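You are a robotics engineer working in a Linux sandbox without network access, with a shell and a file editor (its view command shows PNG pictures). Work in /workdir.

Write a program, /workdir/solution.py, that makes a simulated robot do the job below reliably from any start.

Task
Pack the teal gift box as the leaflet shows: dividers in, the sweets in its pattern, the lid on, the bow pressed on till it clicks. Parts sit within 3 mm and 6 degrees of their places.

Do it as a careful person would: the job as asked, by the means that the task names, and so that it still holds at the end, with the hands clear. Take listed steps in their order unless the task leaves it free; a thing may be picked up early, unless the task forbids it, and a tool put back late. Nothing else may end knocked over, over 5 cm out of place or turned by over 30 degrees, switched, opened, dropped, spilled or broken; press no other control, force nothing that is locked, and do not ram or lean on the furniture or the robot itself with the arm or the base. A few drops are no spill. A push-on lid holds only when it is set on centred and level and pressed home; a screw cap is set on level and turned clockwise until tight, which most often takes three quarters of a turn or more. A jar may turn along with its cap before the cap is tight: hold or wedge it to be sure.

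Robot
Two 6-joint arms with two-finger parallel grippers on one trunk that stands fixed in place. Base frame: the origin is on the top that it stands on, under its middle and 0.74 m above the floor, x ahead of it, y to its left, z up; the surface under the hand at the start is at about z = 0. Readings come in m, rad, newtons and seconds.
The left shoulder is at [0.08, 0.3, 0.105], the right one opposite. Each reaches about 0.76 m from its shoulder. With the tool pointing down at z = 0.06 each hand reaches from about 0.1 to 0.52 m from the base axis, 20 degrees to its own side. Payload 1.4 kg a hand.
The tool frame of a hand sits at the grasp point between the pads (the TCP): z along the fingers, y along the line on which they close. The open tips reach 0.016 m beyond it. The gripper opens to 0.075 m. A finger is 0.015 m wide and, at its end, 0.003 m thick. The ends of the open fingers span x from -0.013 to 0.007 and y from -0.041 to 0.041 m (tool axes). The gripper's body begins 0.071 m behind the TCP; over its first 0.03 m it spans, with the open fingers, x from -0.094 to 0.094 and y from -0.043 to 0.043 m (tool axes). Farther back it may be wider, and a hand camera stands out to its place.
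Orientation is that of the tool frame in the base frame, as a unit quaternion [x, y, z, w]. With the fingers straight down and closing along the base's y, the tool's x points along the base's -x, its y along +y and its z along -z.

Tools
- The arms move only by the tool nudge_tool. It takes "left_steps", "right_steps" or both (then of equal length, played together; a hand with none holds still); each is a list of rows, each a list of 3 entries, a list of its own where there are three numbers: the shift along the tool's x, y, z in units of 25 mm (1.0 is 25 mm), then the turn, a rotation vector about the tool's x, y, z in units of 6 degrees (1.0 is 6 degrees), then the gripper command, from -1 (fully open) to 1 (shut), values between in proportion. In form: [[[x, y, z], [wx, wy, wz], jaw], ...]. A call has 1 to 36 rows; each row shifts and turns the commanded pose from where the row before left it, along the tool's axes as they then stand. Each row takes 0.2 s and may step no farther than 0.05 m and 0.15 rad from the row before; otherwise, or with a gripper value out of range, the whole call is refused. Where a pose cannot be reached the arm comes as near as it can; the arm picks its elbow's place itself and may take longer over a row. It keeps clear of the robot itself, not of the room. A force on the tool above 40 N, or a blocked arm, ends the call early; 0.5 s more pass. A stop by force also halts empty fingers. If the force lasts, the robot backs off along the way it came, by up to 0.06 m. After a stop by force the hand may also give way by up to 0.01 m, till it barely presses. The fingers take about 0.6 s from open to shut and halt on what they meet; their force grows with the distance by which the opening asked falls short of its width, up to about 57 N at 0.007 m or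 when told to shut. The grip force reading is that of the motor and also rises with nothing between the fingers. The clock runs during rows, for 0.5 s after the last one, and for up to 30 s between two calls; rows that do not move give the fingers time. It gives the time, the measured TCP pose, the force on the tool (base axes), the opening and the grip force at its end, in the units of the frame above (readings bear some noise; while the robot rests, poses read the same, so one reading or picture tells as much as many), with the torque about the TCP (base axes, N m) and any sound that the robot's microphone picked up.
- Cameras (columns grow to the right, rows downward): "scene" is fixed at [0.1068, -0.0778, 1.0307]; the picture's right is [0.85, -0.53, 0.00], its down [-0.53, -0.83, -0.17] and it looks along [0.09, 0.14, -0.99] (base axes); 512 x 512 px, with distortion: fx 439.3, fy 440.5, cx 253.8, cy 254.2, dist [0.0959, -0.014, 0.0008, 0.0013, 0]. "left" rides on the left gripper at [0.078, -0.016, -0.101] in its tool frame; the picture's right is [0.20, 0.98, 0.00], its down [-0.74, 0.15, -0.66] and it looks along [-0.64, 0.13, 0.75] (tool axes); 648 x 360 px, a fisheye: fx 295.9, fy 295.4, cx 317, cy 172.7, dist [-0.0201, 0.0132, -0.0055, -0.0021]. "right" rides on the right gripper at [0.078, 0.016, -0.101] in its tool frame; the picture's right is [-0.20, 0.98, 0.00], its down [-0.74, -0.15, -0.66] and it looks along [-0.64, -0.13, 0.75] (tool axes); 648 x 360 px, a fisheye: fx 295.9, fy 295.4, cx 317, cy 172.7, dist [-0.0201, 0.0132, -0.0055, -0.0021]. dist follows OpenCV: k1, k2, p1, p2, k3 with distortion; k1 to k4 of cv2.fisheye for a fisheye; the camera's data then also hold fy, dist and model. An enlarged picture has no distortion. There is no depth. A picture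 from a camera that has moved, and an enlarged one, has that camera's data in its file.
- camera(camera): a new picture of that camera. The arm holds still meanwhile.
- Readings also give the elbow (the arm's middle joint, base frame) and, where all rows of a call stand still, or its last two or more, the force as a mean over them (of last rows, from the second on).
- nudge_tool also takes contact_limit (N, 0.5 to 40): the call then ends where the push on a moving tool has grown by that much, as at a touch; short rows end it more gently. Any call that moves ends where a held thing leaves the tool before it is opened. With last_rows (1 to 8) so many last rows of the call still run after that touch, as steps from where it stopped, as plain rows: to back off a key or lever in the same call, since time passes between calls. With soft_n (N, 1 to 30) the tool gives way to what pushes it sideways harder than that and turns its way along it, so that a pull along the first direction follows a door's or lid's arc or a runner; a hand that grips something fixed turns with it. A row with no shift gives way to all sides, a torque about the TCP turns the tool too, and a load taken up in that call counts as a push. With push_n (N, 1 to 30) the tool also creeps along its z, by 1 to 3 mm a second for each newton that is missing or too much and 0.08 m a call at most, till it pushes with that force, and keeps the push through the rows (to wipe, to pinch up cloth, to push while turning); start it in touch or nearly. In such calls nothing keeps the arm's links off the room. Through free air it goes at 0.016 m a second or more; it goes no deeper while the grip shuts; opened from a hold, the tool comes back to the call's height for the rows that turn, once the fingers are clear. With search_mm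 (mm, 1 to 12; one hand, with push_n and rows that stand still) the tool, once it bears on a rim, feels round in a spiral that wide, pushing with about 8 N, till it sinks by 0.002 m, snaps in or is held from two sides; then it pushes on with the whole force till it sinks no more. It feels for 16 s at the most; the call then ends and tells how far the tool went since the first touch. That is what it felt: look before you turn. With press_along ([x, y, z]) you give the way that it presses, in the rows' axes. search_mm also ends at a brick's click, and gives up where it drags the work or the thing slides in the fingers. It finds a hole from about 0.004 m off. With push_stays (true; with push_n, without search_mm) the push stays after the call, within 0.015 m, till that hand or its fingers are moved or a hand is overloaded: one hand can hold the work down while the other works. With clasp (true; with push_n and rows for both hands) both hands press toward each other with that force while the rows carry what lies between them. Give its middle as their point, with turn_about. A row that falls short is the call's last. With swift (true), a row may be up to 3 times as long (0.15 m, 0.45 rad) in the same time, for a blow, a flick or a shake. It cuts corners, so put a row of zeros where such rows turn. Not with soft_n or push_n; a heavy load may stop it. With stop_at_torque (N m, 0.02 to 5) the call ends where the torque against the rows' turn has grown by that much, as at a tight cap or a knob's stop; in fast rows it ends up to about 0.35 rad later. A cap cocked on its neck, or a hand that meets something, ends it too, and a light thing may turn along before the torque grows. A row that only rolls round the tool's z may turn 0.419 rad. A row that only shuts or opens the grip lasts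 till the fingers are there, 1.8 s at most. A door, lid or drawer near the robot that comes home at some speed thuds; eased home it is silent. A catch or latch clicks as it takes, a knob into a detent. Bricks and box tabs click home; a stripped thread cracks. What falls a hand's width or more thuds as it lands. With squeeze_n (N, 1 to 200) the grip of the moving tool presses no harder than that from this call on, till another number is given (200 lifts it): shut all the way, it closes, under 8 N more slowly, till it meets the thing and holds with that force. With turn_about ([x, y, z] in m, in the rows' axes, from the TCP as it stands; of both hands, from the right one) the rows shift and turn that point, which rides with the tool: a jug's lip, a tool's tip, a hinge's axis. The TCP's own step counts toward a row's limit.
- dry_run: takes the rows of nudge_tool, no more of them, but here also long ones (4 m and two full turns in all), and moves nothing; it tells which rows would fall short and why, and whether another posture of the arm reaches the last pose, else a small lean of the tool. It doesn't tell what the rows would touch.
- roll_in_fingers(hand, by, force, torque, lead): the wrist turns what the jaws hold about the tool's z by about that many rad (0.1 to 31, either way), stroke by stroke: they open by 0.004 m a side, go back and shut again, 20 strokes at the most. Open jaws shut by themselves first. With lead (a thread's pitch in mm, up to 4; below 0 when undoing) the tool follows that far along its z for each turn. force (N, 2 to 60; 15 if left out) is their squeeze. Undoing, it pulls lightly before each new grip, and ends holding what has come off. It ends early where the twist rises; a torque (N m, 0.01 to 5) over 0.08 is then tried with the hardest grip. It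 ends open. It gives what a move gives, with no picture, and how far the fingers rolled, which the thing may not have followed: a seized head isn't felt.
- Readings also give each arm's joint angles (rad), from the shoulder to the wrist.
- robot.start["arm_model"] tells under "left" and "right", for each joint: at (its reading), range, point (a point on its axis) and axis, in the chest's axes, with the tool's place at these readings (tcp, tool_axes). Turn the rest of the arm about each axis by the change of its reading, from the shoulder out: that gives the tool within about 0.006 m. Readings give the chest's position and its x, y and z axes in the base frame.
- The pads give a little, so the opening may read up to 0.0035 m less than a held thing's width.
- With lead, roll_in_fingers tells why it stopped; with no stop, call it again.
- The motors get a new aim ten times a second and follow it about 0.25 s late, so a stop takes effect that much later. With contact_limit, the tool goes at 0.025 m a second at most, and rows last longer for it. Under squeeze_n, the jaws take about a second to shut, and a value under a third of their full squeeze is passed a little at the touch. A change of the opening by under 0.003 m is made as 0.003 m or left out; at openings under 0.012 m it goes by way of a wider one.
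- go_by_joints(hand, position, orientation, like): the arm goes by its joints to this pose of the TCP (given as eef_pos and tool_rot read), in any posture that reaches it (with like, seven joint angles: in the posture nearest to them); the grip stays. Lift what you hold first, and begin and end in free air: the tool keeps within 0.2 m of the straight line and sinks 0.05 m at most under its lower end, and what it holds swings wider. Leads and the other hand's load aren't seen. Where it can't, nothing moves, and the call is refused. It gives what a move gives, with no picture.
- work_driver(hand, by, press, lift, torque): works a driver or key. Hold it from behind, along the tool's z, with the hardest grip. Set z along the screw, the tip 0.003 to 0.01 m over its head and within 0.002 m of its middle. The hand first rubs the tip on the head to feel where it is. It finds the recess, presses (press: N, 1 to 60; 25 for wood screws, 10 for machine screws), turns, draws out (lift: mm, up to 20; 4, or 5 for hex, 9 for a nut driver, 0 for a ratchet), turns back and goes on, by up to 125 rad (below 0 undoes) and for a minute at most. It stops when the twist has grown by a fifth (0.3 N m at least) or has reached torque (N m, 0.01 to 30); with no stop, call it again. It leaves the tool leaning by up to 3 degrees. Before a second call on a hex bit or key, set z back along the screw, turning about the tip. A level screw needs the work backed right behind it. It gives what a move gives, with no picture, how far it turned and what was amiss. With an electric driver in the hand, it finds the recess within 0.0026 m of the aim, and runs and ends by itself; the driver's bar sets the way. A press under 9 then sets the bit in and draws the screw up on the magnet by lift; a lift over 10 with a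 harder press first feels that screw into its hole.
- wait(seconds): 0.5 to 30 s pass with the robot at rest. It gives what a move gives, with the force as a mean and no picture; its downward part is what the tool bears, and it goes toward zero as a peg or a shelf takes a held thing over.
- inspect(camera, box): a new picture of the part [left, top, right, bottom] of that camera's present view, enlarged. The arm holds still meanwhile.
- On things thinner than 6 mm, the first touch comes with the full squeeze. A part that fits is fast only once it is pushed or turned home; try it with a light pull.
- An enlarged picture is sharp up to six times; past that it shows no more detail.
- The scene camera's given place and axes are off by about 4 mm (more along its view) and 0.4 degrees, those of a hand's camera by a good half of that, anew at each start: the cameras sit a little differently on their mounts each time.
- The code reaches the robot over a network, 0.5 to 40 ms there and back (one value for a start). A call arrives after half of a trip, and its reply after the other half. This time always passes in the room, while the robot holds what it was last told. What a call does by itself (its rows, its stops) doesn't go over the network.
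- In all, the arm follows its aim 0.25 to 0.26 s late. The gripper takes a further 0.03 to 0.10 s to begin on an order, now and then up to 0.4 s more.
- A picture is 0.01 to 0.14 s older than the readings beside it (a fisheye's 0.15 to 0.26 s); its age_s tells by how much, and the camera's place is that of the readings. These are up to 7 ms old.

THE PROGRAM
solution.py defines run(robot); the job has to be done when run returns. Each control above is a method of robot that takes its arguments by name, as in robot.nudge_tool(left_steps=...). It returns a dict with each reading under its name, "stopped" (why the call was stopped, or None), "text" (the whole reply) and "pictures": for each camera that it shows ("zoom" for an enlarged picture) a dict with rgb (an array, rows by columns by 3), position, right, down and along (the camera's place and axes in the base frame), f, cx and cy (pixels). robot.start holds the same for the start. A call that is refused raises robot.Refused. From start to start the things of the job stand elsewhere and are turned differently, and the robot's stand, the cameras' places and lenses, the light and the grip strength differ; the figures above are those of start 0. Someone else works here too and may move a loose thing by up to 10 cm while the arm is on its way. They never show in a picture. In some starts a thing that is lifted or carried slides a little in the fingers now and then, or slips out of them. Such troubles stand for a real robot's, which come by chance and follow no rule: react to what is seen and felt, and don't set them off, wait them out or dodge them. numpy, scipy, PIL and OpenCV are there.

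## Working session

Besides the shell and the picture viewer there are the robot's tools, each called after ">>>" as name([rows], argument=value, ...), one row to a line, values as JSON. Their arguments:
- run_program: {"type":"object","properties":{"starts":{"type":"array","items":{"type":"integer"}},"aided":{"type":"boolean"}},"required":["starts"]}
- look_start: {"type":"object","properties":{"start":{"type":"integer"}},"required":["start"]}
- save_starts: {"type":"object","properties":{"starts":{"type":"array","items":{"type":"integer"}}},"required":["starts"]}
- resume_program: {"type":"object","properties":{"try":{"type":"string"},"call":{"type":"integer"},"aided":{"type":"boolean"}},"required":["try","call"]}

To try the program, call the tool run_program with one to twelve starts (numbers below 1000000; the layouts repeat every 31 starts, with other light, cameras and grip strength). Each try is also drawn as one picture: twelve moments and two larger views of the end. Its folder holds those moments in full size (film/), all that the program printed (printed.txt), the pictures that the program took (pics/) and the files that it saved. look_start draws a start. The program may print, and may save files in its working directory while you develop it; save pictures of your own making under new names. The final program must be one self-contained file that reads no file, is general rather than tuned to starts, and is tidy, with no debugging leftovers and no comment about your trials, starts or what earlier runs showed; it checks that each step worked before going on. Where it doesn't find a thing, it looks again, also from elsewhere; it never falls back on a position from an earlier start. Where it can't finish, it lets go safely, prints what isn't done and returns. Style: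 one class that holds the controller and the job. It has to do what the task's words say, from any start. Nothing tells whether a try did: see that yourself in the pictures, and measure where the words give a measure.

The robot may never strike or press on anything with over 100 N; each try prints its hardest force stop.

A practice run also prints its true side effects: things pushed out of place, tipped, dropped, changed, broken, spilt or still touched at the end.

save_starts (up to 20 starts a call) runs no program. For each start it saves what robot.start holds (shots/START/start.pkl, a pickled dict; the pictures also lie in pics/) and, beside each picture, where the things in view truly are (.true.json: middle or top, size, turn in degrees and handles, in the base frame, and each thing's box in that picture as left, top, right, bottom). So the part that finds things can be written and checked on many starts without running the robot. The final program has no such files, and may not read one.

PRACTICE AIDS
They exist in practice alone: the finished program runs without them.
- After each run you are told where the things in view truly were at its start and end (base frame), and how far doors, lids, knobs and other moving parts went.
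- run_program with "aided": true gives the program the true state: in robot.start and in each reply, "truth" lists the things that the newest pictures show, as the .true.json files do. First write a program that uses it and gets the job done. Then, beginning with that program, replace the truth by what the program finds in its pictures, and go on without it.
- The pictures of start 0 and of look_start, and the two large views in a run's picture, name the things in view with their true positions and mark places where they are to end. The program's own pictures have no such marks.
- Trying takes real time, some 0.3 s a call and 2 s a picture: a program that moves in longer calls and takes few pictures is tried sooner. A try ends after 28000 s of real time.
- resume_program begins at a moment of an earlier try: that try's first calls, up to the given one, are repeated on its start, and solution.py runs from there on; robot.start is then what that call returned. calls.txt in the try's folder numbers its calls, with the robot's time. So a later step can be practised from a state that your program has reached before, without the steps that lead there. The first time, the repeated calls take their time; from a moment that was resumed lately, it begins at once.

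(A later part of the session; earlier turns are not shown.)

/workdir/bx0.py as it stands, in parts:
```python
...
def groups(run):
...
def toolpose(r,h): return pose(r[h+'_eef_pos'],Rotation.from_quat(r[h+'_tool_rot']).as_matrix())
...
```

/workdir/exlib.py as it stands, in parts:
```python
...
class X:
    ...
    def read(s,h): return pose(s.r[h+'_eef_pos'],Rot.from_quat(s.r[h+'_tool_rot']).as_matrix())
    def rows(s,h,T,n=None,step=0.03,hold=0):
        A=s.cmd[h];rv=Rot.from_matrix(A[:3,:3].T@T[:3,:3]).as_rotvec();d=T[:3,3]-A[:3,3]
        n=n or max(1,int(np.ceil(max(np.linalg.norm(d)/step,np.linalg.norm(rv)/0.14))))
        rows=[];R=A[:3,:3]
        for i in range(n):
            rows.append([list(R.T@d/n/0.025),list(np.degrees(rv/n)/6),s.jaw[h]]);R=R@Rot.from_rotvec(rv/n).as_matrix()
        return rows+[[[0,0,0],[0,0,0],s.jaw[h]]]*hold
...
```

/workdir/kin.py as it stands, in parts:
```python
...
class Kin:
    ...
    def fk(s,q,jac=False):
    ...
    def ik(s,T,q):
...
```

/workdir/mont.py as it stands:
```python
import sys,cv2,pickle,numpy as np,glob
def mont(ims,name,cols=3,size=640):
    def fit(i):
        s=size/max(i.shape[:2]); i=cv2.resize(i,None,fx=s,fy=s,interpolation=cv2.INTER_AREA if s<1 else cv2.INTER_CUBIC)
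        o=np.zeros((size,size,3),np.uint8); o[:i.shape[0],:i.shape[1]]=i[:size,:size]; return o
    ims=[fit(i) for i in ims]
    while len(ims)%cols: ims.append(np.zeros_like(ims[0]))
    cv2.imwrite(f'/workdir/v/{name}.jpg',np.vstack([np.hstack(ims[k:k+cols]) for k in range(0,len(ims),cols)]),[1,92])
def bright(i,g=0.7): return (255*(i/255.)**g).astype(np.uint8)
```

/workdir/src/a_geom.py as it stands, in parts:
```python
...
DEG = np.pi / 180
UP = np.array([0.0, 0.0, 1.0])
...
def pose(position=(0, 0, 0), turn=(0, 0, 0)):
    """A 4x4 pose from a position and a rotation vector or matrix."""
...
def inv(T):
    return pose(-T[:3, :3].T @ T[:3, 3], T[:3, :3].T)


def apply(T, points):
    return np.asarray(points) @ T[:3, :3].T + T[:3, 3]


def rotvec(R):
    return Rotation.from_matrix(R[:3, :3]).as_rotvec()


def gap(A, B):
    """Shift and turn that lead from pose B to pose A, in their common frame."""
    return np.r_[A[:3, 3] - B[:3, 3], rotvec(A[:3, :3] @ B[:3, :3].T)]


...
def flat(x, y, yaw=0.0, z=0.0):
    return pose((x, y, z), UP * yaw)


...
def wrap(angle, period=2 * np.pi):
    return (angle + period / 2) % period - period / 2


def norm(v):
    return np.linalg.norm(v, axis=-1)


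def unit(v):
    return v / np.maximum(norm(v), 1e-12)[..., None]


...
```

```bash
cd /workdir; cat > t8.py <<'E'
exec(open('bx0.py').read())
from kin import Kin,J
items=pickle.load(open('boxfits.pkl','rb'))
np.set_printoptions(precision=1,suppress=True,linewidth=200,formatter={'float':lambda v:'%5.1f'%v})
for h in('left','right'):
  for run in('006_start2','006_start33'):
    am,log=pickle.load(open(f'runs/{run}/log.pkl','rb'))
    K=Kin(am[h],np.array([0,0,.105]))
    its=[it for it in items if it['run']==run and it['hand']==h and it['fit']['share']>0.85]
    prev={};last=None
    for e in log:
        if e[0]=='go' and e[1]==h:
            q=np.array(e[3][h+'_joint angles'])[J]
            qc=K.ik(e[2],q)[0]
            prev[e[3]['t']]=np.clip((qc-q)/np.array([9,12,11,7.5,5,9])*1e3,-1,1);last=q
    B=flat(.213,.071,12*DEG);rows=[]
    for it in its:
        T=toolpose(it['r'],h);q=K.ik(T,np.array(it['r'][h+'_joint angles'])[J])[0]
        C,Jm,P=K.fk(q,True)
        pts=[(P[1]+P[2])/2,(P[2]+P[3])/2,P[4],(P[5]+C[:3,3])/2];frm=[1,2,4,5];m=[.6,.6,.4,.7]
        tau=np.array([sum(mm*9.8*np.cross(Jm[3:,j],p-P[j])@-UP for p,f,mm in zip(pts,frm,m) if f>=j) for j in range(6)])
        M=inv(T)@it['given'];true=B@inv(it['fit']['pose'])@inv(M)
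        dq=K.ik(true,q)[0]-q
        sd=np.sqrt(np.diag(np.linalg.inv(it['fit']['information'])))
        rows.append((q[5],q,dq*1e3,prev[it['r']['t']],tau,sd*1e3))
    print(run,h,'q | dq | dir | tau | sd')
    for r in sorted(rows,key=lambda r:r[0]): print(r[1],r[2],np.round(r[3]).astype(int),r[4][[1,3,4]]*10,r[5][3:])
E
time python t8.py
```

```text
006_start2 left q | dq | dir | tau | sd
[  1.1   0.1   1.9   1.1   1.6  -1.7] [-22.5  31.7 -21.8  36.9 -10.6 -45.6] [ 0  1 -1  0  0 -1] [ 42.1   1.7  -1.5] [ 13.7   3.1   1.2]
[  1.1   0.1   1.9   1.1   1.6  -1.5] [-23.5  28.3 -16.8  31.4 -13.1 -46.8] [ 0  1 -1  1  0  1] [ 42.6   1.5  -1.5] [  6.5   2.2   0.9]
[  1.2  -0.1   2.2   1.1   1.6  -1.4] [-26.4   7.0   5.7  14.7 -12.5 -47.9] [ 0 -1  1  0  0 -1] [ 29.7   1.3  -1.5] [  9.2   3.8   2.3]
[  1.0  -0.1   2.0   1.2   1.6  -1.0] [  1.6   7.2   2.0  13.9   3.1 -24.9] [-1 -1  0  1  0  0] [ 31.6   0.9  -1.3] [ 10.6  12.4   3.3]
[  1.0  -0.0   2.0   1.1   1.6  -1.0] [  3.6  11.4  -1.4  15.8   6.4 -21.8] [-1 -1  1 -1  0  0] [ 33.9   0.7  -1.3] [  9.4  10.5   2.7]
[  0.9  -0.3   2.2   0.9   1.4  -0.5] [-30.7   7.2   5.0  10.8 -23.2 -56.5] [ 1 -1  0  1 -1 -1] [ 23.1   4.7   0.4] [  1.9   4.1   2.3]
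[  0.8  -0.2   2.2   0.8   1.4  -0.4] [-23.3   9.5   2.9   7.3 -24.4 -54.2] [ 0 -1  1 -1 -1 -1] [ 27.6   4.8   0.3] [  1.6   3.1   1.6]
[  1.0   0.2   1.8   1.1   1.6  -0.4] [ -9.5   6.4   5.0   2.9  -8.9 -40.6] [-1  1 -1  0  0  0] [ 46.1   0.1  -0.5] [  2.1   8.4   0.7]
[  1.0   0.2   1.9   1.1   1.6   0.2] [-17.8   6.2   1.6   0.7  -8.6 -42.8] [ 0  1 -1  1  1  1] [ 43.0   0.2   0.3] [  3.3   2.8   0.6]
[  1.2  -0.5   2.4   1.0   1.7   0.4] [-38.0   0.8   6.7   7.9 -22.9 -66.9] [ 0 -1  1  0  1  0] [ 13.5   4.9  -0.3] [  4.2   3.8   1.9]
[  1.1  -0.4   2.3   1.0   1.7   0.4] [-22.5   3.0   5.6   6.6 -17.2 -57.0] [-1  0 -1  1  0 -1] [ 18.7   4.9  -0.4] [  3.5   2.8   1.2]
[  1.0  -0.1   2.1   1.0   1.7   0.4] [-14.8  -4.9  16.4  -9.9  -9.1 -47.8] [-1  1 -1  1 -1  1] [ 31.4   2.6   0.1] [  9.1   3.7   0.8]
[  0.9   0.3   1.6   1.2   1.6   1.0] [ -1.0  31.0 -29.7  23.3  11.3 -32.6] [-1  1 -1  1 -1 -1] [ 48.4   0.8   1.2] [  6.0   2.2   1.1]
[  1.1  -0.2   2.1   1.2   1.7   1.5] [-11.9  25.9 -11.3  14.9  12.0 -34.9] [0 0 0 1 1 0] [ 27.0   1.8   0.3] [  6.2   3.1   1.5]
[  1.2  -0.1   2.1   1.1   1.9   1.5] [-20.1  14.9  -0.8   5.8   5.5 -45.8] [ 0  1 -1  1  1  0] [ 32.4   1.7  -0.9] [  4.0   1.5   1.5]
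[  0.9   0.2   1.8   1.2   1.6   1.6] [-13.8  35.6 -34.1  28.6  11.0 -42.2] [ 0  0  0  1 -1  0] [ 46.7   1.7   1.5] [  4.8   5.2   1.7]
[  0.9   0.2   1.9   1.1   1.6   1.7] [-13.2  26.8 -25.8  24.9   7.4 -44.2] [ 0  1 -1  0 -1  0] [ 44.4   1.8   1.4] [  7.8   7.6   2.5]
[  1.2  -0.0   2.0   1.3   1.7   1.9] [-25.0  11.3  -1.9   8.1   2.9 -51.3] [ 1 -1  1  1  1  1] [ 33.2   1.2   0.3] [  6.2   4.5   1.2]
006_start33 left q | dq | dir | tau | sd
[  1.1   0.1   1.9   1.1   1.6  -1.7] [-19.3  21.3 -10.5  26.3  -6.9 -38.4] [ 0  0 -1  0  0 -1] [ 42.3   1.6  -1.5] [ 18.5   3.3   1.4]
[  1.1   0.1   1.9   1.1   1.6  -1.5] [-17.9  24.2 -13.1  28.7  -6.5 -38.2] [ 0  0 -1  1  0  0] [ 42.7   1.4  -1.5] [  6.0   1.9   0.8]
[  1.2  -0.1   2.2   1.1   1.6  -1.4] [-21.7  12.7  -0.7  20.1  -7.4 -40.9] [ 0 -1  1 -1  1 -1] [ 29.6   1.2  -1.5] [  9.4   3.9   2.4]
[  1.0  -0.1   2.0   1.2   1.6  -1.0] [ -1.2  14.4  -4.2  19.1   5.9 -24.9] [-1 -1  0  1  0  0] [ 31.5   0.9  -1.3] [ 10.3  11.5   3.1]
[  1.0  -0.0   2.0   1.1   1.6  -1.0] [ -3.4  15.3  -5.0  20.7   5.3 -25.5] [-1 -1  0  0  0  0] [ 33.8   0.7  -1.3] [  9.8  10.6   2.7]
[  0.9  -0.3   2.2   0.9   1.4  -0.5] [-35.8   7.7   3.3  18.3 -22.1 -58.6] [ 0  0 -1  1 -1 -1] [ 23.0   4.6   0.4] [  1.9   4.0   2.3]
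[  0.8  -0.2   2.2   0.8   1.4  -0.4] [-28.6  11.0   0.2  15.3 -25.0 -56.4] [ 0 -1  1  0 -1 -1] [ 27.8   4.8   0.3] [  1.5   2.6   1.4]
[  1.0   0.2   1.8   1.1   1.6  -0.4] [ -8.8   2.6   8.8   5.7  -1.6 -35.6] [-1  0 -1  0  0  1] [ 46.3   0.1  -0.5] [  1.8   6.8   0.6]
[  1.0   0.2   1.9   1.1   1.6   0.2] [-21.3   4.5   3.8   6.9  -8.2 -43.6] [ 0  0 -1  1  0  0] [ 43.3   0.1   0.3] [  3.0   2.6   0.6]
[  1.2  -0.5   2.4   1.0   1.7   0.4] [-39.9   1.1   7.2  14.1 -23.4 -63.8] [ 1 -1  1  1  1  1] [ 13.6   4.9  -0.3] [  5.8   3.8   2.0]
[  1.1  -0.4   2.3   1.0   1.7   0.4] [-27.5  -4.0   9.8  12.1 -21.0 -57.1] [-1  0 -1  1  0  0] [ 18.6   4.9  -0.4] [  3.5   2.9   1.3]
[  1.0  -0.1   2.1   1.0   1.7   0.4] [-19.0  -8.5  17.9  -1.1  -9.6 -47.7] [-1  0 -1  1 -1  0] [ 31.6   2.6   0.1] [  7.6   4.2   0.8]
[  0.9   0.3   1.6   1.2   1.6   1.0] [ -4.4  11.4  -6.0  15.1   6.6 -30.8] [ 0  1 -1  1 -1 -1] [ 48.4   0.9   1.2] [  5.3   2.1   1.0]
[  0.8   0.0   2.0   1.1   1.6   1.1] [-15.2   1.6   6.6   3.7  -3.5 -40.1] [-1  1 -1  0 -1 -1] [ 35.6   0.8   1.3] [ 17.4   1.8   1.0]
[  1.1  -0.2   2.1   1.2   1.7   1.5] [ -4.9  17.4  -5.3  21.1  11.8 -22.2] [ 0 -1  1  1  1  1] [ 27.3   1.7   0.3] [  6.1   3.0   1.5]
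[  1.2  -0.1   2.1   1.1   1.9   1.5] [-17.7  -2.0  14.1   4.3   1.5 -41.1] [ 0  1 -1  1  1  0] [ 32.6   1.6  -0.9] [  3.8   1.5   1.4]
[  0.9   0.2   1.8   1.1   1.6   1.6] [-14.8  14.6  -9.8  20.2   5.7 -38.4] [ 1  0 -1  1 -1  0] [ 46.3   1.7   1.5] [  5.2   5.7   1.6]
[  0.9   0.2   1.9   1.1   1.6   1.8] [-12.7  12.5  -7.0  19.8   2.6 -40.4] [-1  1 -1  0 -1 -1] [ 44.5   1.7   1.4] [  5.3   7.0   1.6]
[  1.2  -0.1   2.0   1.3   1.7   1.9] [-14.7   6.4   4.2  11.8   3.9 -36.5] [ 0 -1  0  1  1  0] [ 32.7   1.2   0.3] [  5.6   3.8   1.2]
006_start2 right q | dq | dir | tau | sd
[  0.9   0.4   1.5   1.1   1.3  -1.1] [-35.9  -0.6   2.8  24.3 -17.5 -38.8] [ 1 -1  1 -1  1  1] [ 56.7   1.9   0.2] [ 13.9   9.9   9.5]
[  1.1   0.3   1.7   1.0   1.5  -0.0] [-35.5  11.2   0.9  35.4 -14.3 -40.5] [ 1  1 -1  1  1  1] [ 50.8   2.8   0.4] [ 38.3  10.1   4.6]
[  1.2   0.7   1.2   1.3   1.5  -0.0] [-27.9  29.5 -36.4  57.7  -5.4 -32.7] [ 1  1 -1  1  1  1] [ 66.9   0.2   0.4] [  3.4   3.7   0.7]
[  1.1   0.5   1.4   1.1   1.5   0.0] [-26.1  28.2 -29.2  59.1 -10.2 -37.7] [ 1 -1 -1  1  1  1] [ 60.8   2.4   0.4] [  4.1   4.3   1.2]
[  1.0   0.2   1.7   1.0   1.5   0.1] [-27.2  18.4 -13.8  47.7 -11.6 -39.5] [ 1 -1 -1  1  1  1] [ 48.6   2.5   0.5] [  5.7   4.6   1.4]
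[  1.0   0.0   2.0   0.8   1.6   0.2] [-28.9  16.0  -9.7  48.2 -14.9 -43.2] [ 1 -1 -1  1  1  1] [ 40.5   4.9   0.4] [  4.1   3.0   1.2]
[  1.0   0.5   1.5   1.1   1.5   0.6] [-28.5   6.9   4.0  26.1 -13.1 -35.6] [ 1 -1 -1  1  1  1] [ 57.8   0.3   1.2] [ 10.1   2.5   1.5]
[  1.2   0.3   1.7   1.0   1.8   0.9] [-19.2  12.6  -4.1  43.3  -9.1 -31.6] [ 1  1 -1  1  1  1] [ 52.4   3.7  -0.2] [  4.0   1.5   0.8]
[  1.4   0.3   1.6   1.1   1.8   1.1] [-21.5  15.5  -1.1  44.8  -6.8 -26.4] [ 1  1 -1  1  1  1] [ 52.8   3.3  -0.3] [  6.5   5.8   3.1]
[  1.2   0.6   1.2   1.3   1.6   1.5] [-16.7  30.4 -33.6  60.9  -3.5 -26.1] [ 1  0 -1 -1 -1  1] [ 65.0   1.3   1.5] [  5.1   4.8   0.8]
[  1.2   0.5   1.3   1.3   1.7   1.6] [-20.1  31.8 -31.5  57.4  -7.5 -24.6] [ 1  1 -1  1  1  1] [ 62.6   1.4   0.4] [  6.2   3.8   0.7]
[  1.4   0.7   1.1   1.5   1.8   1.9] [-24.5  17.7 -18.3  38.5 -19.8 -39.6] [ 1  1 -1  1  1  1] [ 66.6   0.6  -0.4] [  4.2   4.1   1.3]
[  1.4   0.6   1.2   1.5   1.9   2.0] [-23.4  17.9 -12.0  39.9 -17.8 -25.8] [ 1  1 -1  1  1  1] [ 62.0   0.1  -0.8] [  3.3   3.3   1.0]
[  1.4   0.7   1.1   1.5   1.9   2.0] [-21.0  25.7 -25.9  47.4 -17.5 -26.7] [ 0  1 -1  1  0  1] [ 67.0   0.1  -0.8] [  3.2   3.6   1.5]
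006_start33 right q | dq | dir | tau | sd
[  1.2   0.6   1.4   1.2   1.5  -1.5] [-36.3  11.5   6.7  27.2  -5.3 -38.5] [ 1  1 -1  1  1  1] [ 63.4   1.3  -1.0] [  4.7   4.1   0.6]
[  1.2   0.5   1.4   1.2   1.5  -1.4] [-13.1  22.2 -14.1  44.1  31.6  -7.6] [ 1  1 -1  1  1  1] [ 60.0   1.1  -1.0] [  8.6   9.8   1.9]
[  0.9   0.4   1.5   1.1   1.4  -1.1] [-44.3 -31.8  56.4 -12.5 -26.2 -37.5] [ 1 -1  1 -1  1  1] [ 56.4   2.0   0.2] [ 15.6   7.1   6.9]
[  1.1   0.4   1.6   1.1   1.4  -1.0] [-37.3   2.2  12.9  29.5  -6.6 -39.2] [ 1 -1 -1  1  1  1] [ 56.2   2.2   0.2] [ 12.6   9.1   5.7]
[  1.2   0.6   1.3   1.2   1.5  -0.8] [-35.5  16.4  -5.2  42.1 -10.4 -38.9] [ 1  1 -1  1  1  1] [ 62.7   0.7  -0.5] [  5.6  15.2   3.3]
[  1.2   0.7   1.0   1.4   1.5  -0.7] [-24.0   2.9  12.1  27.4  -2.5 -31.3] [ 1  1 -1  1  1  1] [ 68.6   0.7  -0.5] [  3.3   4.6   0.9]
[  1.2   0.7   1.2   1.3   1.5  -0.0] [-25.5   3.3  12.8  26.0  -3.9 -28.7] [ 1  1 -1  1  1  1] [ 66.7   0.2   0.4] [  3.8   4.0   0.7]
[  1.1   0.3   1.7   1.0   1.5  -0.0] [-35.1 -12.0  42.3   2.6 -17.1 -36.5] [ 1  1 -1  1  1  1] [ 50.4   2.7   0.4] [ 54.8  10.2   4.6]
[  1.1   0.5   1.4   1.1   1.5   0.0] [-24.8   1.5  17.5  27.1  -9.9 -33.3] [ 1 -1 -1  1  1  1] [ 60.6   2.4   0.4] [  5.3   5.2   1.5]
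[  1.0   0.2   1.7   1.0   1.5   0.1] [-25.3  -1.3  20.5  22.0 -12.6 -34.9] [ 1 -1 -1  1  1  1] [ 48.7   2.5   0.6] [  5.3   4.4   1.3]
[  1.0   0.0   2.0   0.8   1.6   0.2] [-26.6   1.8  16.2  29.4 -15.6 -38.5] [ 1 -1 -1  1  1  1] [ 40.7   4.9   0.3] [  3.6   3.1   1.2]
[  1.0   0.5   1.5   1.1   1.5   0.6] [-22.5  -7.9  28.8   8.3 -11.2 -27.6] [ 1 -1  0  1  1  1] [ 57.9   0.3   1.3] [ 11.1   2.3   1.4]
[  1.2   0.5   1.4   1.1   1.6   0.9] [-12.0  12.2   4.2  35.8   0.0 -20.8] [ 1  1 -1  1  1  1] [ 61.7   2.5   0.7] [ 14.6   3.2   1.2]
[  1.2   0.3   1.6   1.0   1.8   0.9] [-10.3   3.8  18.2  24.5  -3.3 -22.0] [ 1  1 -1  1  1  1] [ 52.4   3.7  -0.2] [  4.1   1.5   0.8]
[  1.4   0.3   1.6   1.1   1.8   1.1] [-12.8   8.7  17.1  28.5  -0.2 -18.3] [ 1  1 -1  1  1  1] [ 52.9   3.3  -0.3] [  6.2   5.9   3.2]
[  1.2   0.6   1.3   1.3   1.6   1.6] [-10.7  31.8 -30.5  53.6   1.0 -17.8] [ 1  1 -1  0  0  1] [ 64.8   1.3   1.5] [  5.9   6.1   0.9]
[  1.2   0.5   1.3   1.3   1.7   1.6] [-14.3  29.7 -20.8  48.3  -0.5 -16.9] [ 1  1 -1  1  1  1] [ 62.2   1.3   0.4] [  5.5   3.9   0.7]
[  1.4   0.7   1.1   1.5   1.8   1.9] [-21.4  28.9 -21.5  39.7 -12.9 -32.0] [ 1  1 -1  1  1  1] [ 66.4   0.7  -0.4] [  4.0   4.2   1.4]
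[  1.4   0.5   1.3   1.5   1.9   2.0] [-18.7  24.7 -12.0  35.4 -11.3 -18.7] [ 1  1 -1  1  1  1] [ 61.7   0.2  -0.8] [  3.4   3.5   1.1]
[  1.4   0.7   1.1   1.5   1.9   2.0] [-18.6  32.8 -26.0  43.7 -13.0 -19.4] [ 0  1 -1  1  0  1] [ 67.1  -0.0  -0.8] [  3.4   3.7   1.6]
real	0m1.156s
user	0m0.889s
sys	0m0.392s
```

```bash
cd /workdir; cat > m1.py <<'E'
exec(open('bx0.py').read())
from mont import *
G=groups('005_start2')[1]
ims=[bright(e[2]['rgb'][...,::-1]) for g in G[4:6] for e in g[1:]]
mont([ims[i] for i in (0,1,2,3,4,7)],'a',3,640)
ims=[bright(e[2]['rgb'][...,::-1]) for g in G[7:9] for e in g[1:]]
mont(ims,'b',3,640)
E
python m1.py
```

```text
(no output)
```

View /workdir/v/a.jpg

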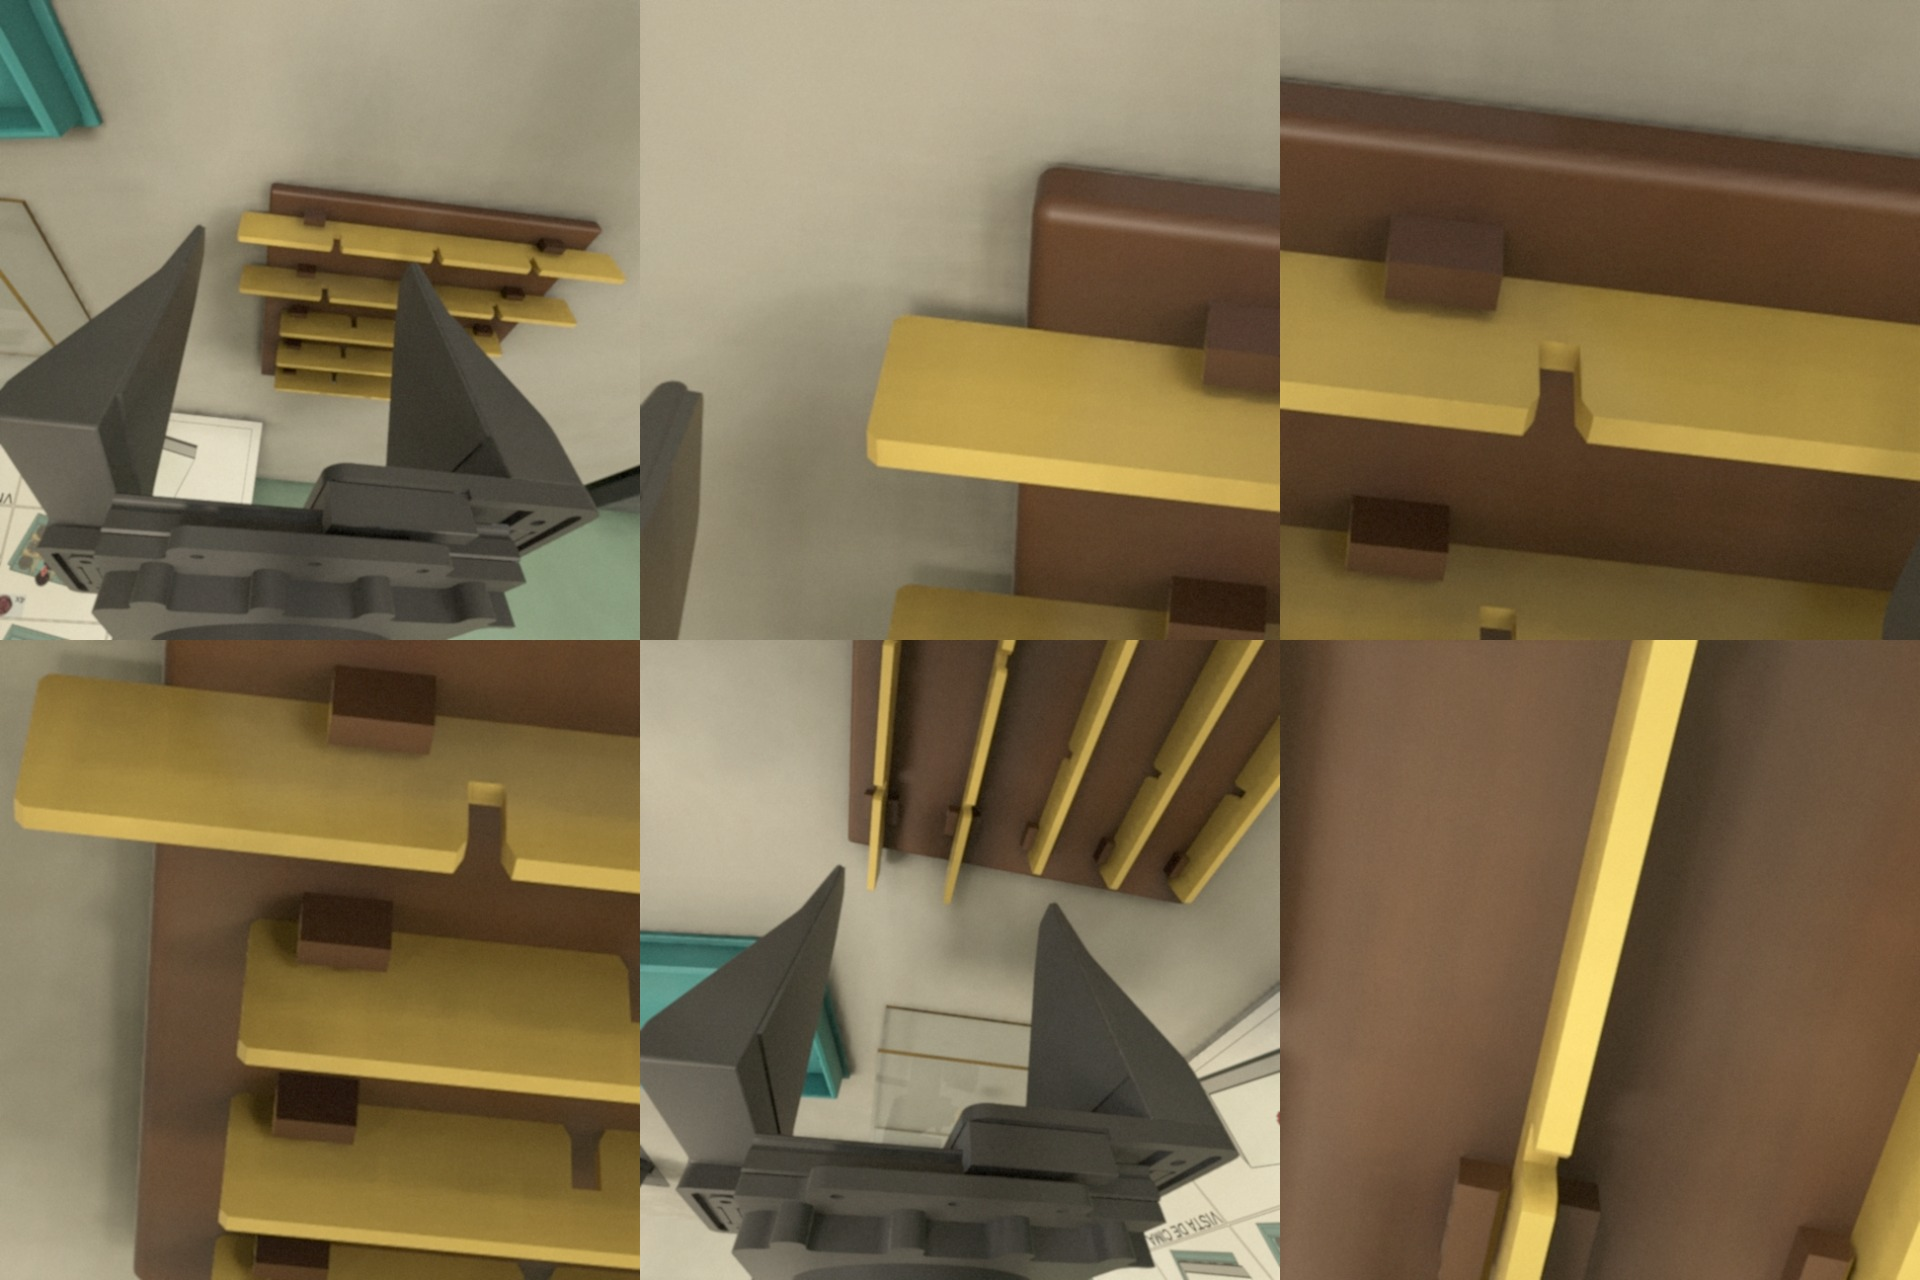

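View /workdir/v/b.jpg

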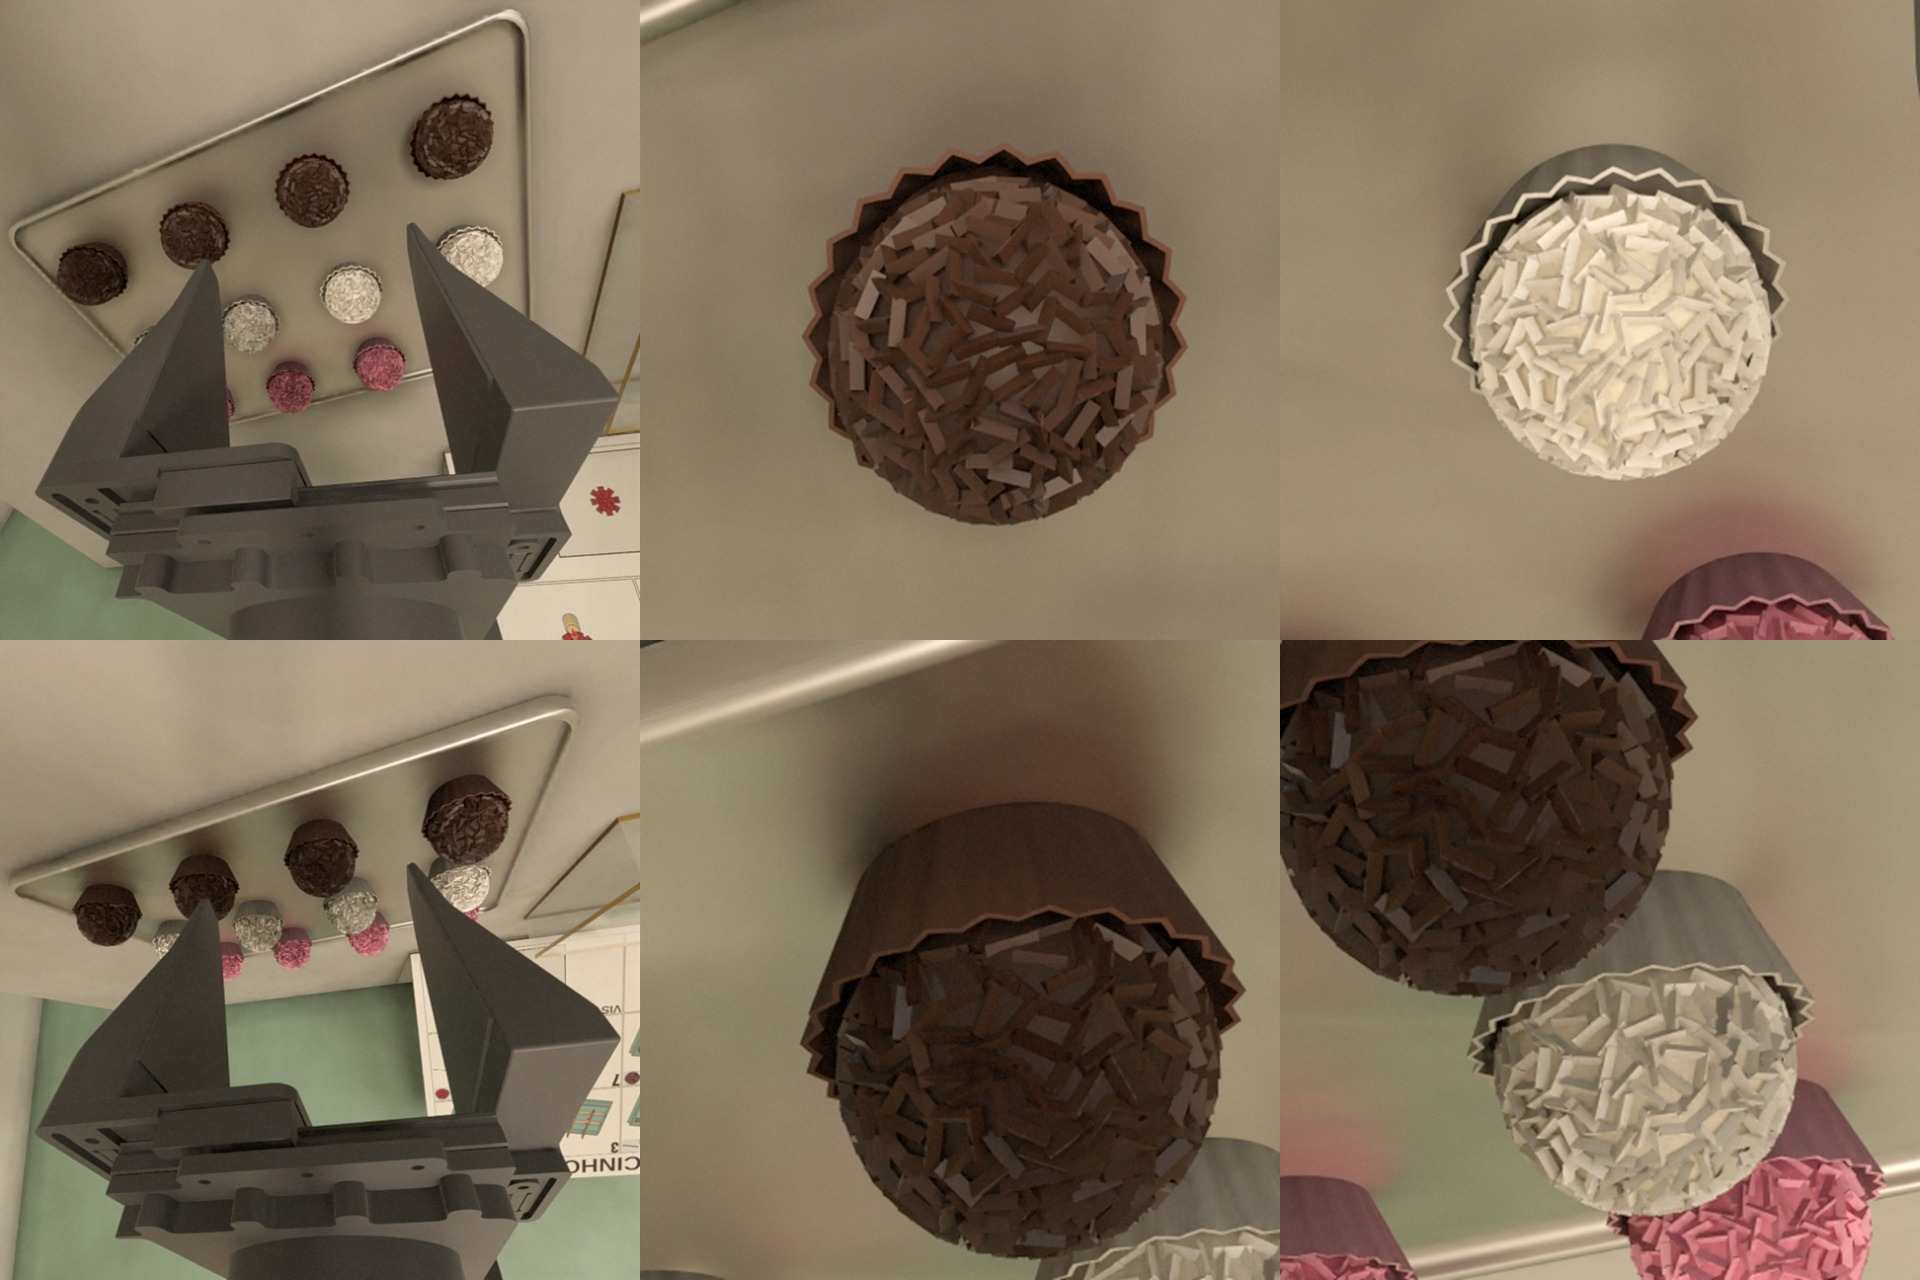

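```bash
cd /workdir; cat > m1.py <<'E'
exec(open('bx0.py').read())
from mont import *
G=groups('007_start2')[1];G5=groups('005_start2')[1]
ims=[bright(g[1][2]['rgb'][...,::-1]) for g in G[3:8]]+[bright(e[2]['rgb'][...,::-1]) for e in G5[6][1:]+G5[3][1:]]
mont(ims,'a',3,640)
E
python m1.py
```

```text
(no output)
```

View /workdir/v/a.jpg

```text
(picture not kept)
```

```bash
cd /workdir; cat > src/c_kin.py <<'E'


# ---------------------------------------------------------------- arm kinematics

JOINTS = [0, 1, 3, 4, 5, 6]


def make_chain(model, chest):
    """The six moving joints of an arm in the base frame."""
    axes = Rotation.from_matrix(np.array(model["tool_axes"]).T).as_matrix()
    return {"at": np.array(model["at"])[JOINTS], "range": np.array(model["range"])[JOINTS],
            "points": apply(chest, np.array(model["point"])[JOINTS]),
            "axes": unit(np.array(model["axis"])[JOINTS]) @ chest[:3, :3].T,
            "tool": chest @ pose(model["tcp"], axes)}


def forward(chain, angles):
    """The tool's pose, and each joint's point and axis, at these joint angles."""
    R, shift = np.eye(3), np.zeros(3)
    points, axes = np.empty((6, 3)), np.empty((6, 3))
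    for k, turn in enumerate(chain["axes"] * (angles - chain["at"])[:, None]):
        points[k], axes[k] = R @ chain["points"][k] + shift, R @ chain["axes"][k]
        R = R @ cv2.Rodrigues(turn)[0]
        shift = points[k] - R @ chain["points"][k]
    return pose(shift, R) @ chain["tool"], points, axes


def jacobian(T, points, axes):
    return np.vstack([np.cross(axes, T[:3, 3] - points).T, axes.T])


def solve_angles(chain, goal, angles=None):
    """Joint angles that put the tool at the goal, or None where it is too far off."""
    if angles is None:
        way, known = goal[:2, 3] - chain["points"][0, :2], chain["tool"][:2, 3] - chain["points"][0, :2]
        swing = wrap(np.arctan2(way[1], way[0]) - np.arctan2(known[1], known[0]))
        angles = np.array([chain["at"][0] + swing * chain["axes"][0, 2], 0.2, 1.7, 1.1, np.pi / 2, 0.0])
        angles[5] = gap(goal, forward(chain, angles)[0])[3:] @ forward(chain, angles)[2][5]
    for _ in range(25):
        T, points, axes = forward(chain, angles)
        error = gap(goal, T)
        if norm(error) < 2e-5:
            return np.r_[angles[:5], wrap(angles[5])]
        J = jacobian(T, points, axes)
        step = np.linalg.solve(J.T @ J + 1e-6 * np.eye(6), J.T @ error)
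        angles = angles + step * min(1.0, 0.6 / np.abs(step).max())
    return None


def joint_room(chain, angles):
    """How far the joint nearest to a limit is from it; a nearly straight elbow counts as one."""
    if angles is None:
        return -1.0
    room = np.minimum(angles - chain["range"][:, 0], chain["range"][:, 1] - angles)
    return min(room.min(), 0.5 * (angles[2] - 0.45))


def pointing_down(position, yaw, lean=0.0):
    """A tool that points down with its camera looking toward yaw, leant so the tips point that way."""
    return pose(position, UP * yaw) @ pose(turn=(0, np.pi - lean, 0))
E
cat > ex2.py <<'E'
import pickle,time
np.set_printoptions(precision=1,suppress=True,linewidth=200,formatter={'float':lambda v:'%5.1f'%v})
B0=np.array([9,12,11,7.5,5,9])*1e-3
class X:
    def __init__(s,robot):
        s.robot=robot;s.r=robot.start;s.log=[]
        s.ch={h:make_chain(s.r['arm_model'][h],pose((0,0,.105))) for h in('left','right')}
        s.cmd={h:s.read(h) for h in s.ch};s.qc={h:s.q(h) for h in s.ch};s.jaw={h:-1 for h in s.ch}
    def read(s,h): return pose(s.r[h+'_eef_pos'],Rotation.from_quat(s.r[h+'_tool_rot']).as_matrix())
    def q(s,h): return solve_angles(s.ch[h],s.read(h),np.array(s.r[h+'_joint angles'])[JOINTS])
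    def play(s,h,qs,tag='',**k):
        rows=[]
        for q in qs:
            T=forward(s.ch[h],q)[0];d=inv(s.cmd[h])@T;rows.append([(d[:3,3]/.025).tolist(),(rotvec(d)/DEG/6).tolist(),s.jaw[h]]);s.cmd[h]=T
        s.qc[h]=qs[-1];t=s.r['t']
        s.r=s.robot.nudge_tool(**{h+'_steps':rows},**k)
        if 'out of reach' in s.r['text'] or s.r['stopped']: print(s.r['text'])
        print(tag,'dt%.1f'%(s.r['t']-t),'q-cmd',(s.q(h)-qs[-1])*1e3,'mm',gap(s.read(h),s.cmd[h])[:3]*1e3,'F',s.r[h+'_force'])
        s.log.append(('go',h,s.cmd[h],{a:b for a,b in s.r.items() if a!='pictures'},qs,tag))
    def path(s,h,q):
        a=s.qc[h];n=int(max(np.abs(q-a).max()/.07,abs(q[0]-a[0])/.05)+2)
        return [a+(q-a)*k/n for k in range(1,n+1)]
    def pic(s,c,box=None,tag=''):
        r=s.robot.inspect(camera=c,box=box) if box else s.robot.camera(camera=c)
        p=r['pictures']['zoom' if box else c]
        s.log.append(('pic',c,p,{a:b for a,b in s.r.items() if a!='pictures'},box,tag,r.get('truth')))
        return p
    def save(s): pickle.dump((s.robot.start.get('arm_model'),s.log),open('log.pkl','wb'))
E
cat > e5.py <<'E'
def run(robot):
    x=X(robot);h='left';rng=np.random.default_rng(0)
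    q0=solve_angles(x.ch[h],pointing_down((.19,.09,.085),-50*DEG))
    print(q0)
    x.play(h,x.path(h,q0)+[q0],'go')
    def dith(q,amps,rep=1): return [q+B0*a*(-1)**i for i,a in enumerate(amps) for _ in range(rep)]+[q]
    pats={'fast3':lambda q:dith(q,np.linspace(3,.8,10)),'fast2':lambda q:dith(q,np.linspace(2,.6,10)),'slow':lambda q:dith(q,np.linspace(1.6,.6,6),2),'short':lambda q:dith(q,np.linspace(2.2,1,5))}
    for name,f in pats.items():
        for k in range(5):
            q=q0+rng.normal(size=6)*(.03 if k<3 else .006)
            x.play(h,x.path(h,q)+f(q),name)
    x.play(h,x.path(h,q0)+pats['fast3'](q0),'home');x.pic(h,[124,0,524,360],'hyst')
    for sg in (np.ones(6),):
        for j in range(6):
            for a in (3,1.5,0,-1,-1.5,-2,-3,0,1,1.5,2):
                if j and a in(1.5,-1.5): continue
                q=q0.copy();q[j]+=a*B0[j]
                x.play(h,x.path(h,q)+[q],'j%d %.1f'%(j,a))
                if a!=0: x.pic(h,[124,0,524,360],'hyst')
            x.play(h,x.path(h,q0)+pats['fast3'](q0),'home');x.pic(h,[124,0,524,360],'hyst')
    x.save()
E
cat src/a_geom.py src/b_fit.py src/c_kin.py ex2.py e5.py > solution.py; python -c "import solution"
```

```text
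(no output)
```

>>> run_program(starts=[2])

```text
start 2: the program crashed; ended at 5 s after 2 calls; force stops 0; side effects: none; picture: runs/008_start2/film.png
truly, at the start (base frame, m): teal gift box middle [0.213, 0.071, 0.013], turned -168.0 degrees; long divider middle [0.32, 0.321, 0.017], turned -87.0 degrees; long divider middle [0.355, 0.323, 0.017], turned -87.0 degrees; short divider middle [0.39, 0.325, 0.017], turned -87.0 degrees; short divider middle [0.424, 0.327, 0.017], turned -87.0 degrees; short divider middle [0.459, 0.329, 0.017], turned -87.0 degrees; chocolate sweet middle [0.314, -0.169, 0.019], turned -80.0 degrees; chocolate sweet middle [0.324, -0.228, 0.019], turned -43.0 degrees; chocolate sweet middle [0.335, -0.287, 0.019], turned -6.0 degrees; chocolate sweet middle [0.345, -0.346, 0.019], turned 31.0 degrees; coconut sweet middle [0.373, -0.159, 0.019], turned -43.0 degrees; coconut sweet middle [0.384, -0.218, 0.019], turned -6.0 degrees; coconut sweet middle [0.394, -0.277, 0.019], turned 31.0 degrees; coconut sweet middle [0.404, -0.336, 0.019], turned 68.0 degrees; pink sweet middle [0.432, -0.148, 0.019], turned -6.0 degrees; pink sweet middle [0.443, -0.208, 0.019], turned 31.0 degrees
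truly, at the end (base frame, m): teal gift box middle [0.213, 0.071, 0.013], turned -168.0 degrees; long divider middle [0.32, 0.321, 0.017], turned -87.0 degrees; long divider middle [0.355, 0.323, 0.017], turned -87.0 degrees; short divider middle [0.39, 0.325, 0.017], turned -87.0 degrees; short divider middle [0.424, 0.327, 0.017], turned -87.0 degrees; short divider middle [0.459, 0.329, 0.017], turned -87.0 degrees; chocolate sweet middle [0.314, -0.169, 0.019], turned -80.0 degrees; chocolate sweet middle [0.324, -0.228, 0.019], turned -43.0 degrees; chocolate sweet middle [0.335, -0.287, 0.019], turned -6.0 degrees; chocolate sweet middle [0.345, -0.346, 0.019], turned 31.0 degrees; coconut sweet middle [0.373, -0.159, 0.019], turned -43.0 degrees; coconut sweet middle [0.384, -0.218, 0.019], turned -6.0 degrees; coconut sweet middle [0.394, -0.277, 0.019], turned 31.0 degrees; coconut sweet middle [0.404, -0.336, 0.019], turned 68.0 degrees; pink sweet middle [0.432, -0.148, 0.019], turned -6.0 degrees; pink sweet middle [0.443, -0.208, 0.019], turned 31.0 degrees
[  1.0   0.1   1.9   1.2   1.6   0.1]
go dt5.0 q-cmd [ -6.8  12.6 -12.8   9.8  -3.6  -3.3] mm [  1.6  -0.2   0.2] F [3.2, -3.1, 1.2]
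Traceback (most recent call last):
  File "solution.py", line 447, in run
    x.play(h,x.path(h,q)+f(q),name)
    ~~~~~~^^^^^^^^^^^^^^^^^^^^^^^^^
  File "solution.py", line 424, in play
    s.r=s.robot.nudge_tool(**{h+'_steps':rows},**k)
        ~~~~~~~~~~~~~~~~~~^^^^^^^^^^^^^^^^^^^^^^^^^
Refused: row 4 steps farther than a row can; nothing moved
```

```bash
cd /workdir; sed -i 's/q+B0\*a\*(-1)\*\*i/q+B0*[1,1,-1,1,1,1]*a*(-1)**i/' e5.py; cat src/a_geom.py src/b_fit.py src/c_kin.py ex2.py e5.py > solution.py; python -c "import solution"
```

```text
(no output)
```

>>> run_program(starts=[2])

```text
start 2: the program ran to its end; ended at 149 s after 125 calls; force stops 0; side effects: none; picture: runs/009_start2/film.png
truly, at the start (base frame, m): teal gift box middle [0.213, 0.071, 0.013], turned -168.0 degrees; long divider middle [0.32, 0.321, 0.017], turned -87.0 degrees; long divider middle [0.355, 0.323, 0.017], turned -87.0 degrees; short divider middle [0.39, 0.325, 0.017], turned -87.0 degrees; short divider middle [0.424, 0.327, 0.017], turned -87.0 degrees; short divider middle [0.459, 0.329, 0.017], turned -87.0 degrees; chocolate sweet middle [0.314, -0.169, 0.019], turned -80.0 degrees; chocolate sweet middle [0.324, -0.228, 0.019], turned -43.0 degrees; chocolate sweet middle [0.335, -0.287, 0.019], turned -6.0 degrees; chocolate sweet middle [0.345, -0.346, 0.019], turned 31.0 degrees; coconut sweet middle [0.373, -0.159, 0.019], turned -43.0 degrees; coconut sweet middle [0.384, -0.218, 0.019], turned -6.0 degrees; coconut sweet middle [0.394, -0.277, 0.019], turned 31.0 degrees; coconut sweet middle [0.404, -0.336, 0.019], turned 68.0 degrees; pink sweet middle [0.432, -0.148, 0.019], turned -6.0 degrees; pink sweet middle [0.443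, -0.208, 0.019], turned 31.0 degrees
truly, at the end (base frame, m): teal gift box middle [0.213, 0.071, 0.013], turned -168.0 degrees; long divider middle [0.32, 0.321, 0.017], turned -87.0 degrees; long divider middle [0.355, 0.323, 0.017], turned -87.0 degrees; short divider middle [0.39, 0.325, 0.017], turned -87.0 degrees; short divider middle [0.424, 0.327, 0.017], turned -87.0 degrees; short divider middle [0.459, 0.329, 0.017], turned -87.0 degrees; chocolate sweet middle [0.314, -0.169, 0.019], turned -80.0 degrees; chocolate sweet middle [0.324, -0.228, 0.019], turned -43.0 degrees; chocolate sweet middle [0.335, -0.287, 0.019], turned -6.0 degrees; chocolate sweet middle [0.345, -0.346, 0.019], turned 31.0 degrees; coconut sweet middle [0.373, -0.159, 0.019], turned -43.0 degrees; coconut sweet middle [0.384, -0.218, 0.019], turned -6.0 degrees; coconut sweet middle [0.394, -0.277, 0.019], turned 31.0 degrees; coconut sweet middle [0.404, -0.336, 0.019], turned 68.0 degrees; pink sweet middle [0.432, -0.148, 0.019], turned -6.0 degrees; pink sweet middle [0.443, -0.208, 0.019], turned 31.0 degrees
8]
j3 -1.0 dt1.2 q-cmd [ -0.3  -3.7   6.8   4.4   0.0  -1.2] mm [ -1.5   2.5  -0.4] F [0.2, -0.3, -0.7]
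j3 -2.0 dt1.2 q-cmd [ -0.6  -1.9   4.9  10.2   1.1  -1.5] mm [ -1.8   3.4  -0.2] F [-0.8, 0.9, -0.6]
j3 -3.0 dt1.2 q-cmd [ -0.8  -4.2   6.2   6.1  -0.4  -1.7] mm [ -1.6   2.7  -0.1] F [0.6, 0.9, -0.8]
j3 0.0 dt1.2 q-cmd [  0.3  -3.1   5.8  -7.2   0.4  -0.7] mm [  0.1  -0.1  -0.8] F [-1.4, 0.5, -0.9]
j3 1.0 dt1.1 q-cmd [ -0.3  -3.3   5.6  -5.3  -0.4  -3.1] mm [ -0.0   0.3  -0.6] F [-0.7, 2.4, -0.6]
j3 2.0 dt1.2 q-cmd [ -0.1  -4.4   6.4 -12.5  -0.4  -2.9] mm [  0.8  -1.0  -0.9] F [-0.3, -1.2, 0.1]
home dt3.2 q-cmd [ -0.3  -1.2   7.8  -2.1  -0.4  -3.1] mm [ -0.8   1.5  -1.4] F [-2.1, 2.9, -1.2]
j4 3.0 dt1.2 q-cmd [ -0.1  -0.7   7.0  -2.1  -8.2  -1.0] mm [ -1.9   0.5  -1.3] F [-1.2, 1.7, -1.5]
j4 0.0 dt1.2 q-cmd [ -0.4  -2.0   8.1  -4.0   3.4  -1.4] mm [ -0.1   1.5  -1.4] F [-0.7, 0.4, -0.9]
j4 -1.0 dt1.1 q-cmd [  0.4  -2.7   8.5  -3.7   8.4  -0.5] mm [  0.3   1.9  -1.3] F [0.2, -0.5, 0.2]
j4 -2.0 dt1.2 q-cmd [  0.0  -2.3   9.0  -4.4   6.2  -0.9] mm [  0.1   1.8  -1.6] F [-0.6, 0.7, -1.3]
j4 -3.0 dt1.2 q-cmd [  2.5  -2.1   8.4  -4.0  11.2  -0.3] mm [  0.3   1.9  -1.5] F [-0.2, 0.3, -0.8]
j4 0.0 dt1.2 q-cmd [ -0.6  -2.8   9.1  -4.0  -3.8  -1.6] mm [ -1.2   1.1  -1.4] F [-0.8, 1.2, -1.7]
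j4 1.0 dt1.2 q-cmd [ -1.6  -2.3   7.2  -3.2  -6.1  -2.5] mm [ -1.1   0.7  -1.1] F [-0.7, -0.4, -0.3]
j4 2.0 dt1.2 q-cmd [ -0.4  -1.5   6.5  -1.8  -4.9  -1.4] mm [ -1.3   0.8  -1.1] F [-1.1, 1.2, -2.3]
home dt3.2 q-cmd [ -1.2  -2.1   4.1   1.4  -2.1  -4.0] mm [ -0.7   1.3  -0.3] F [0.5, 0.2, -0.4]
j5 3.0 dt1.2 q-cmd [ -1.7  -1.9   2.5   3.9  -0.5  -5.5] mm [ -0.4   1.7   0.1] F [0.1, 0.4, -0.5]
j5 0.0 dt1.2 q-cmd [ -1.4  -2.1   2.6   3.9  -0.4   4.0] mm [ -0.8   1.4   0.1] F [-0.4, 1.1, -0.6]
j5 -1.0 dt1.1 q-cmd [ -2.0  -1.0   3.1   2.4  -0.4   6.0] mm [ -0.6   1.2  -0.3] F [-0.5, 0.7, 0.1]
j5 -2.0 dt1.2 q-cmd [ -0.3  -2.5   4.0   1.3   0.7   6.0] mm [ -0.8   1.1  -0.2] F [-1.8, 0.7, -0.9]
j5 -3.0 dt1.2 q-cmd [ -0.5  -2.2   3.6   1.3   0.7   5.9] mm [ -0.7   1.0  -0.2] F [-1.9, 1.7, -0.6]
j5 0.0 dt1.2 q-cmd [ -1.9  -3.2   4.6   0.3  -1.1  -4.7] mm [ -0.3   1.4  -0.2] F [0.6, 1.2, -0.1]
j5 1.0 dt1.2 q-cmd [ -2.4  -3.0   4.4   0.3  -1.1  -9.7] mm [  0.0   1.6  -0.2] F [-0.2, 0.7, -0.3]
j5 2.0 dt1.1 q-cmd [ -2.3  -3.2   4.2   0.7  -1.1  -7.9] mm [ -0.1   1.5  -0.1] F [-0.4, 0.8, -0.2]
home dt3.3 q-cmd [ -3.3  -1.2   4.8  -0.2  -2.1  -6.1] mm [ -0.1   1.5  -0.7] F [0.5, -1.7, 1.3]
```

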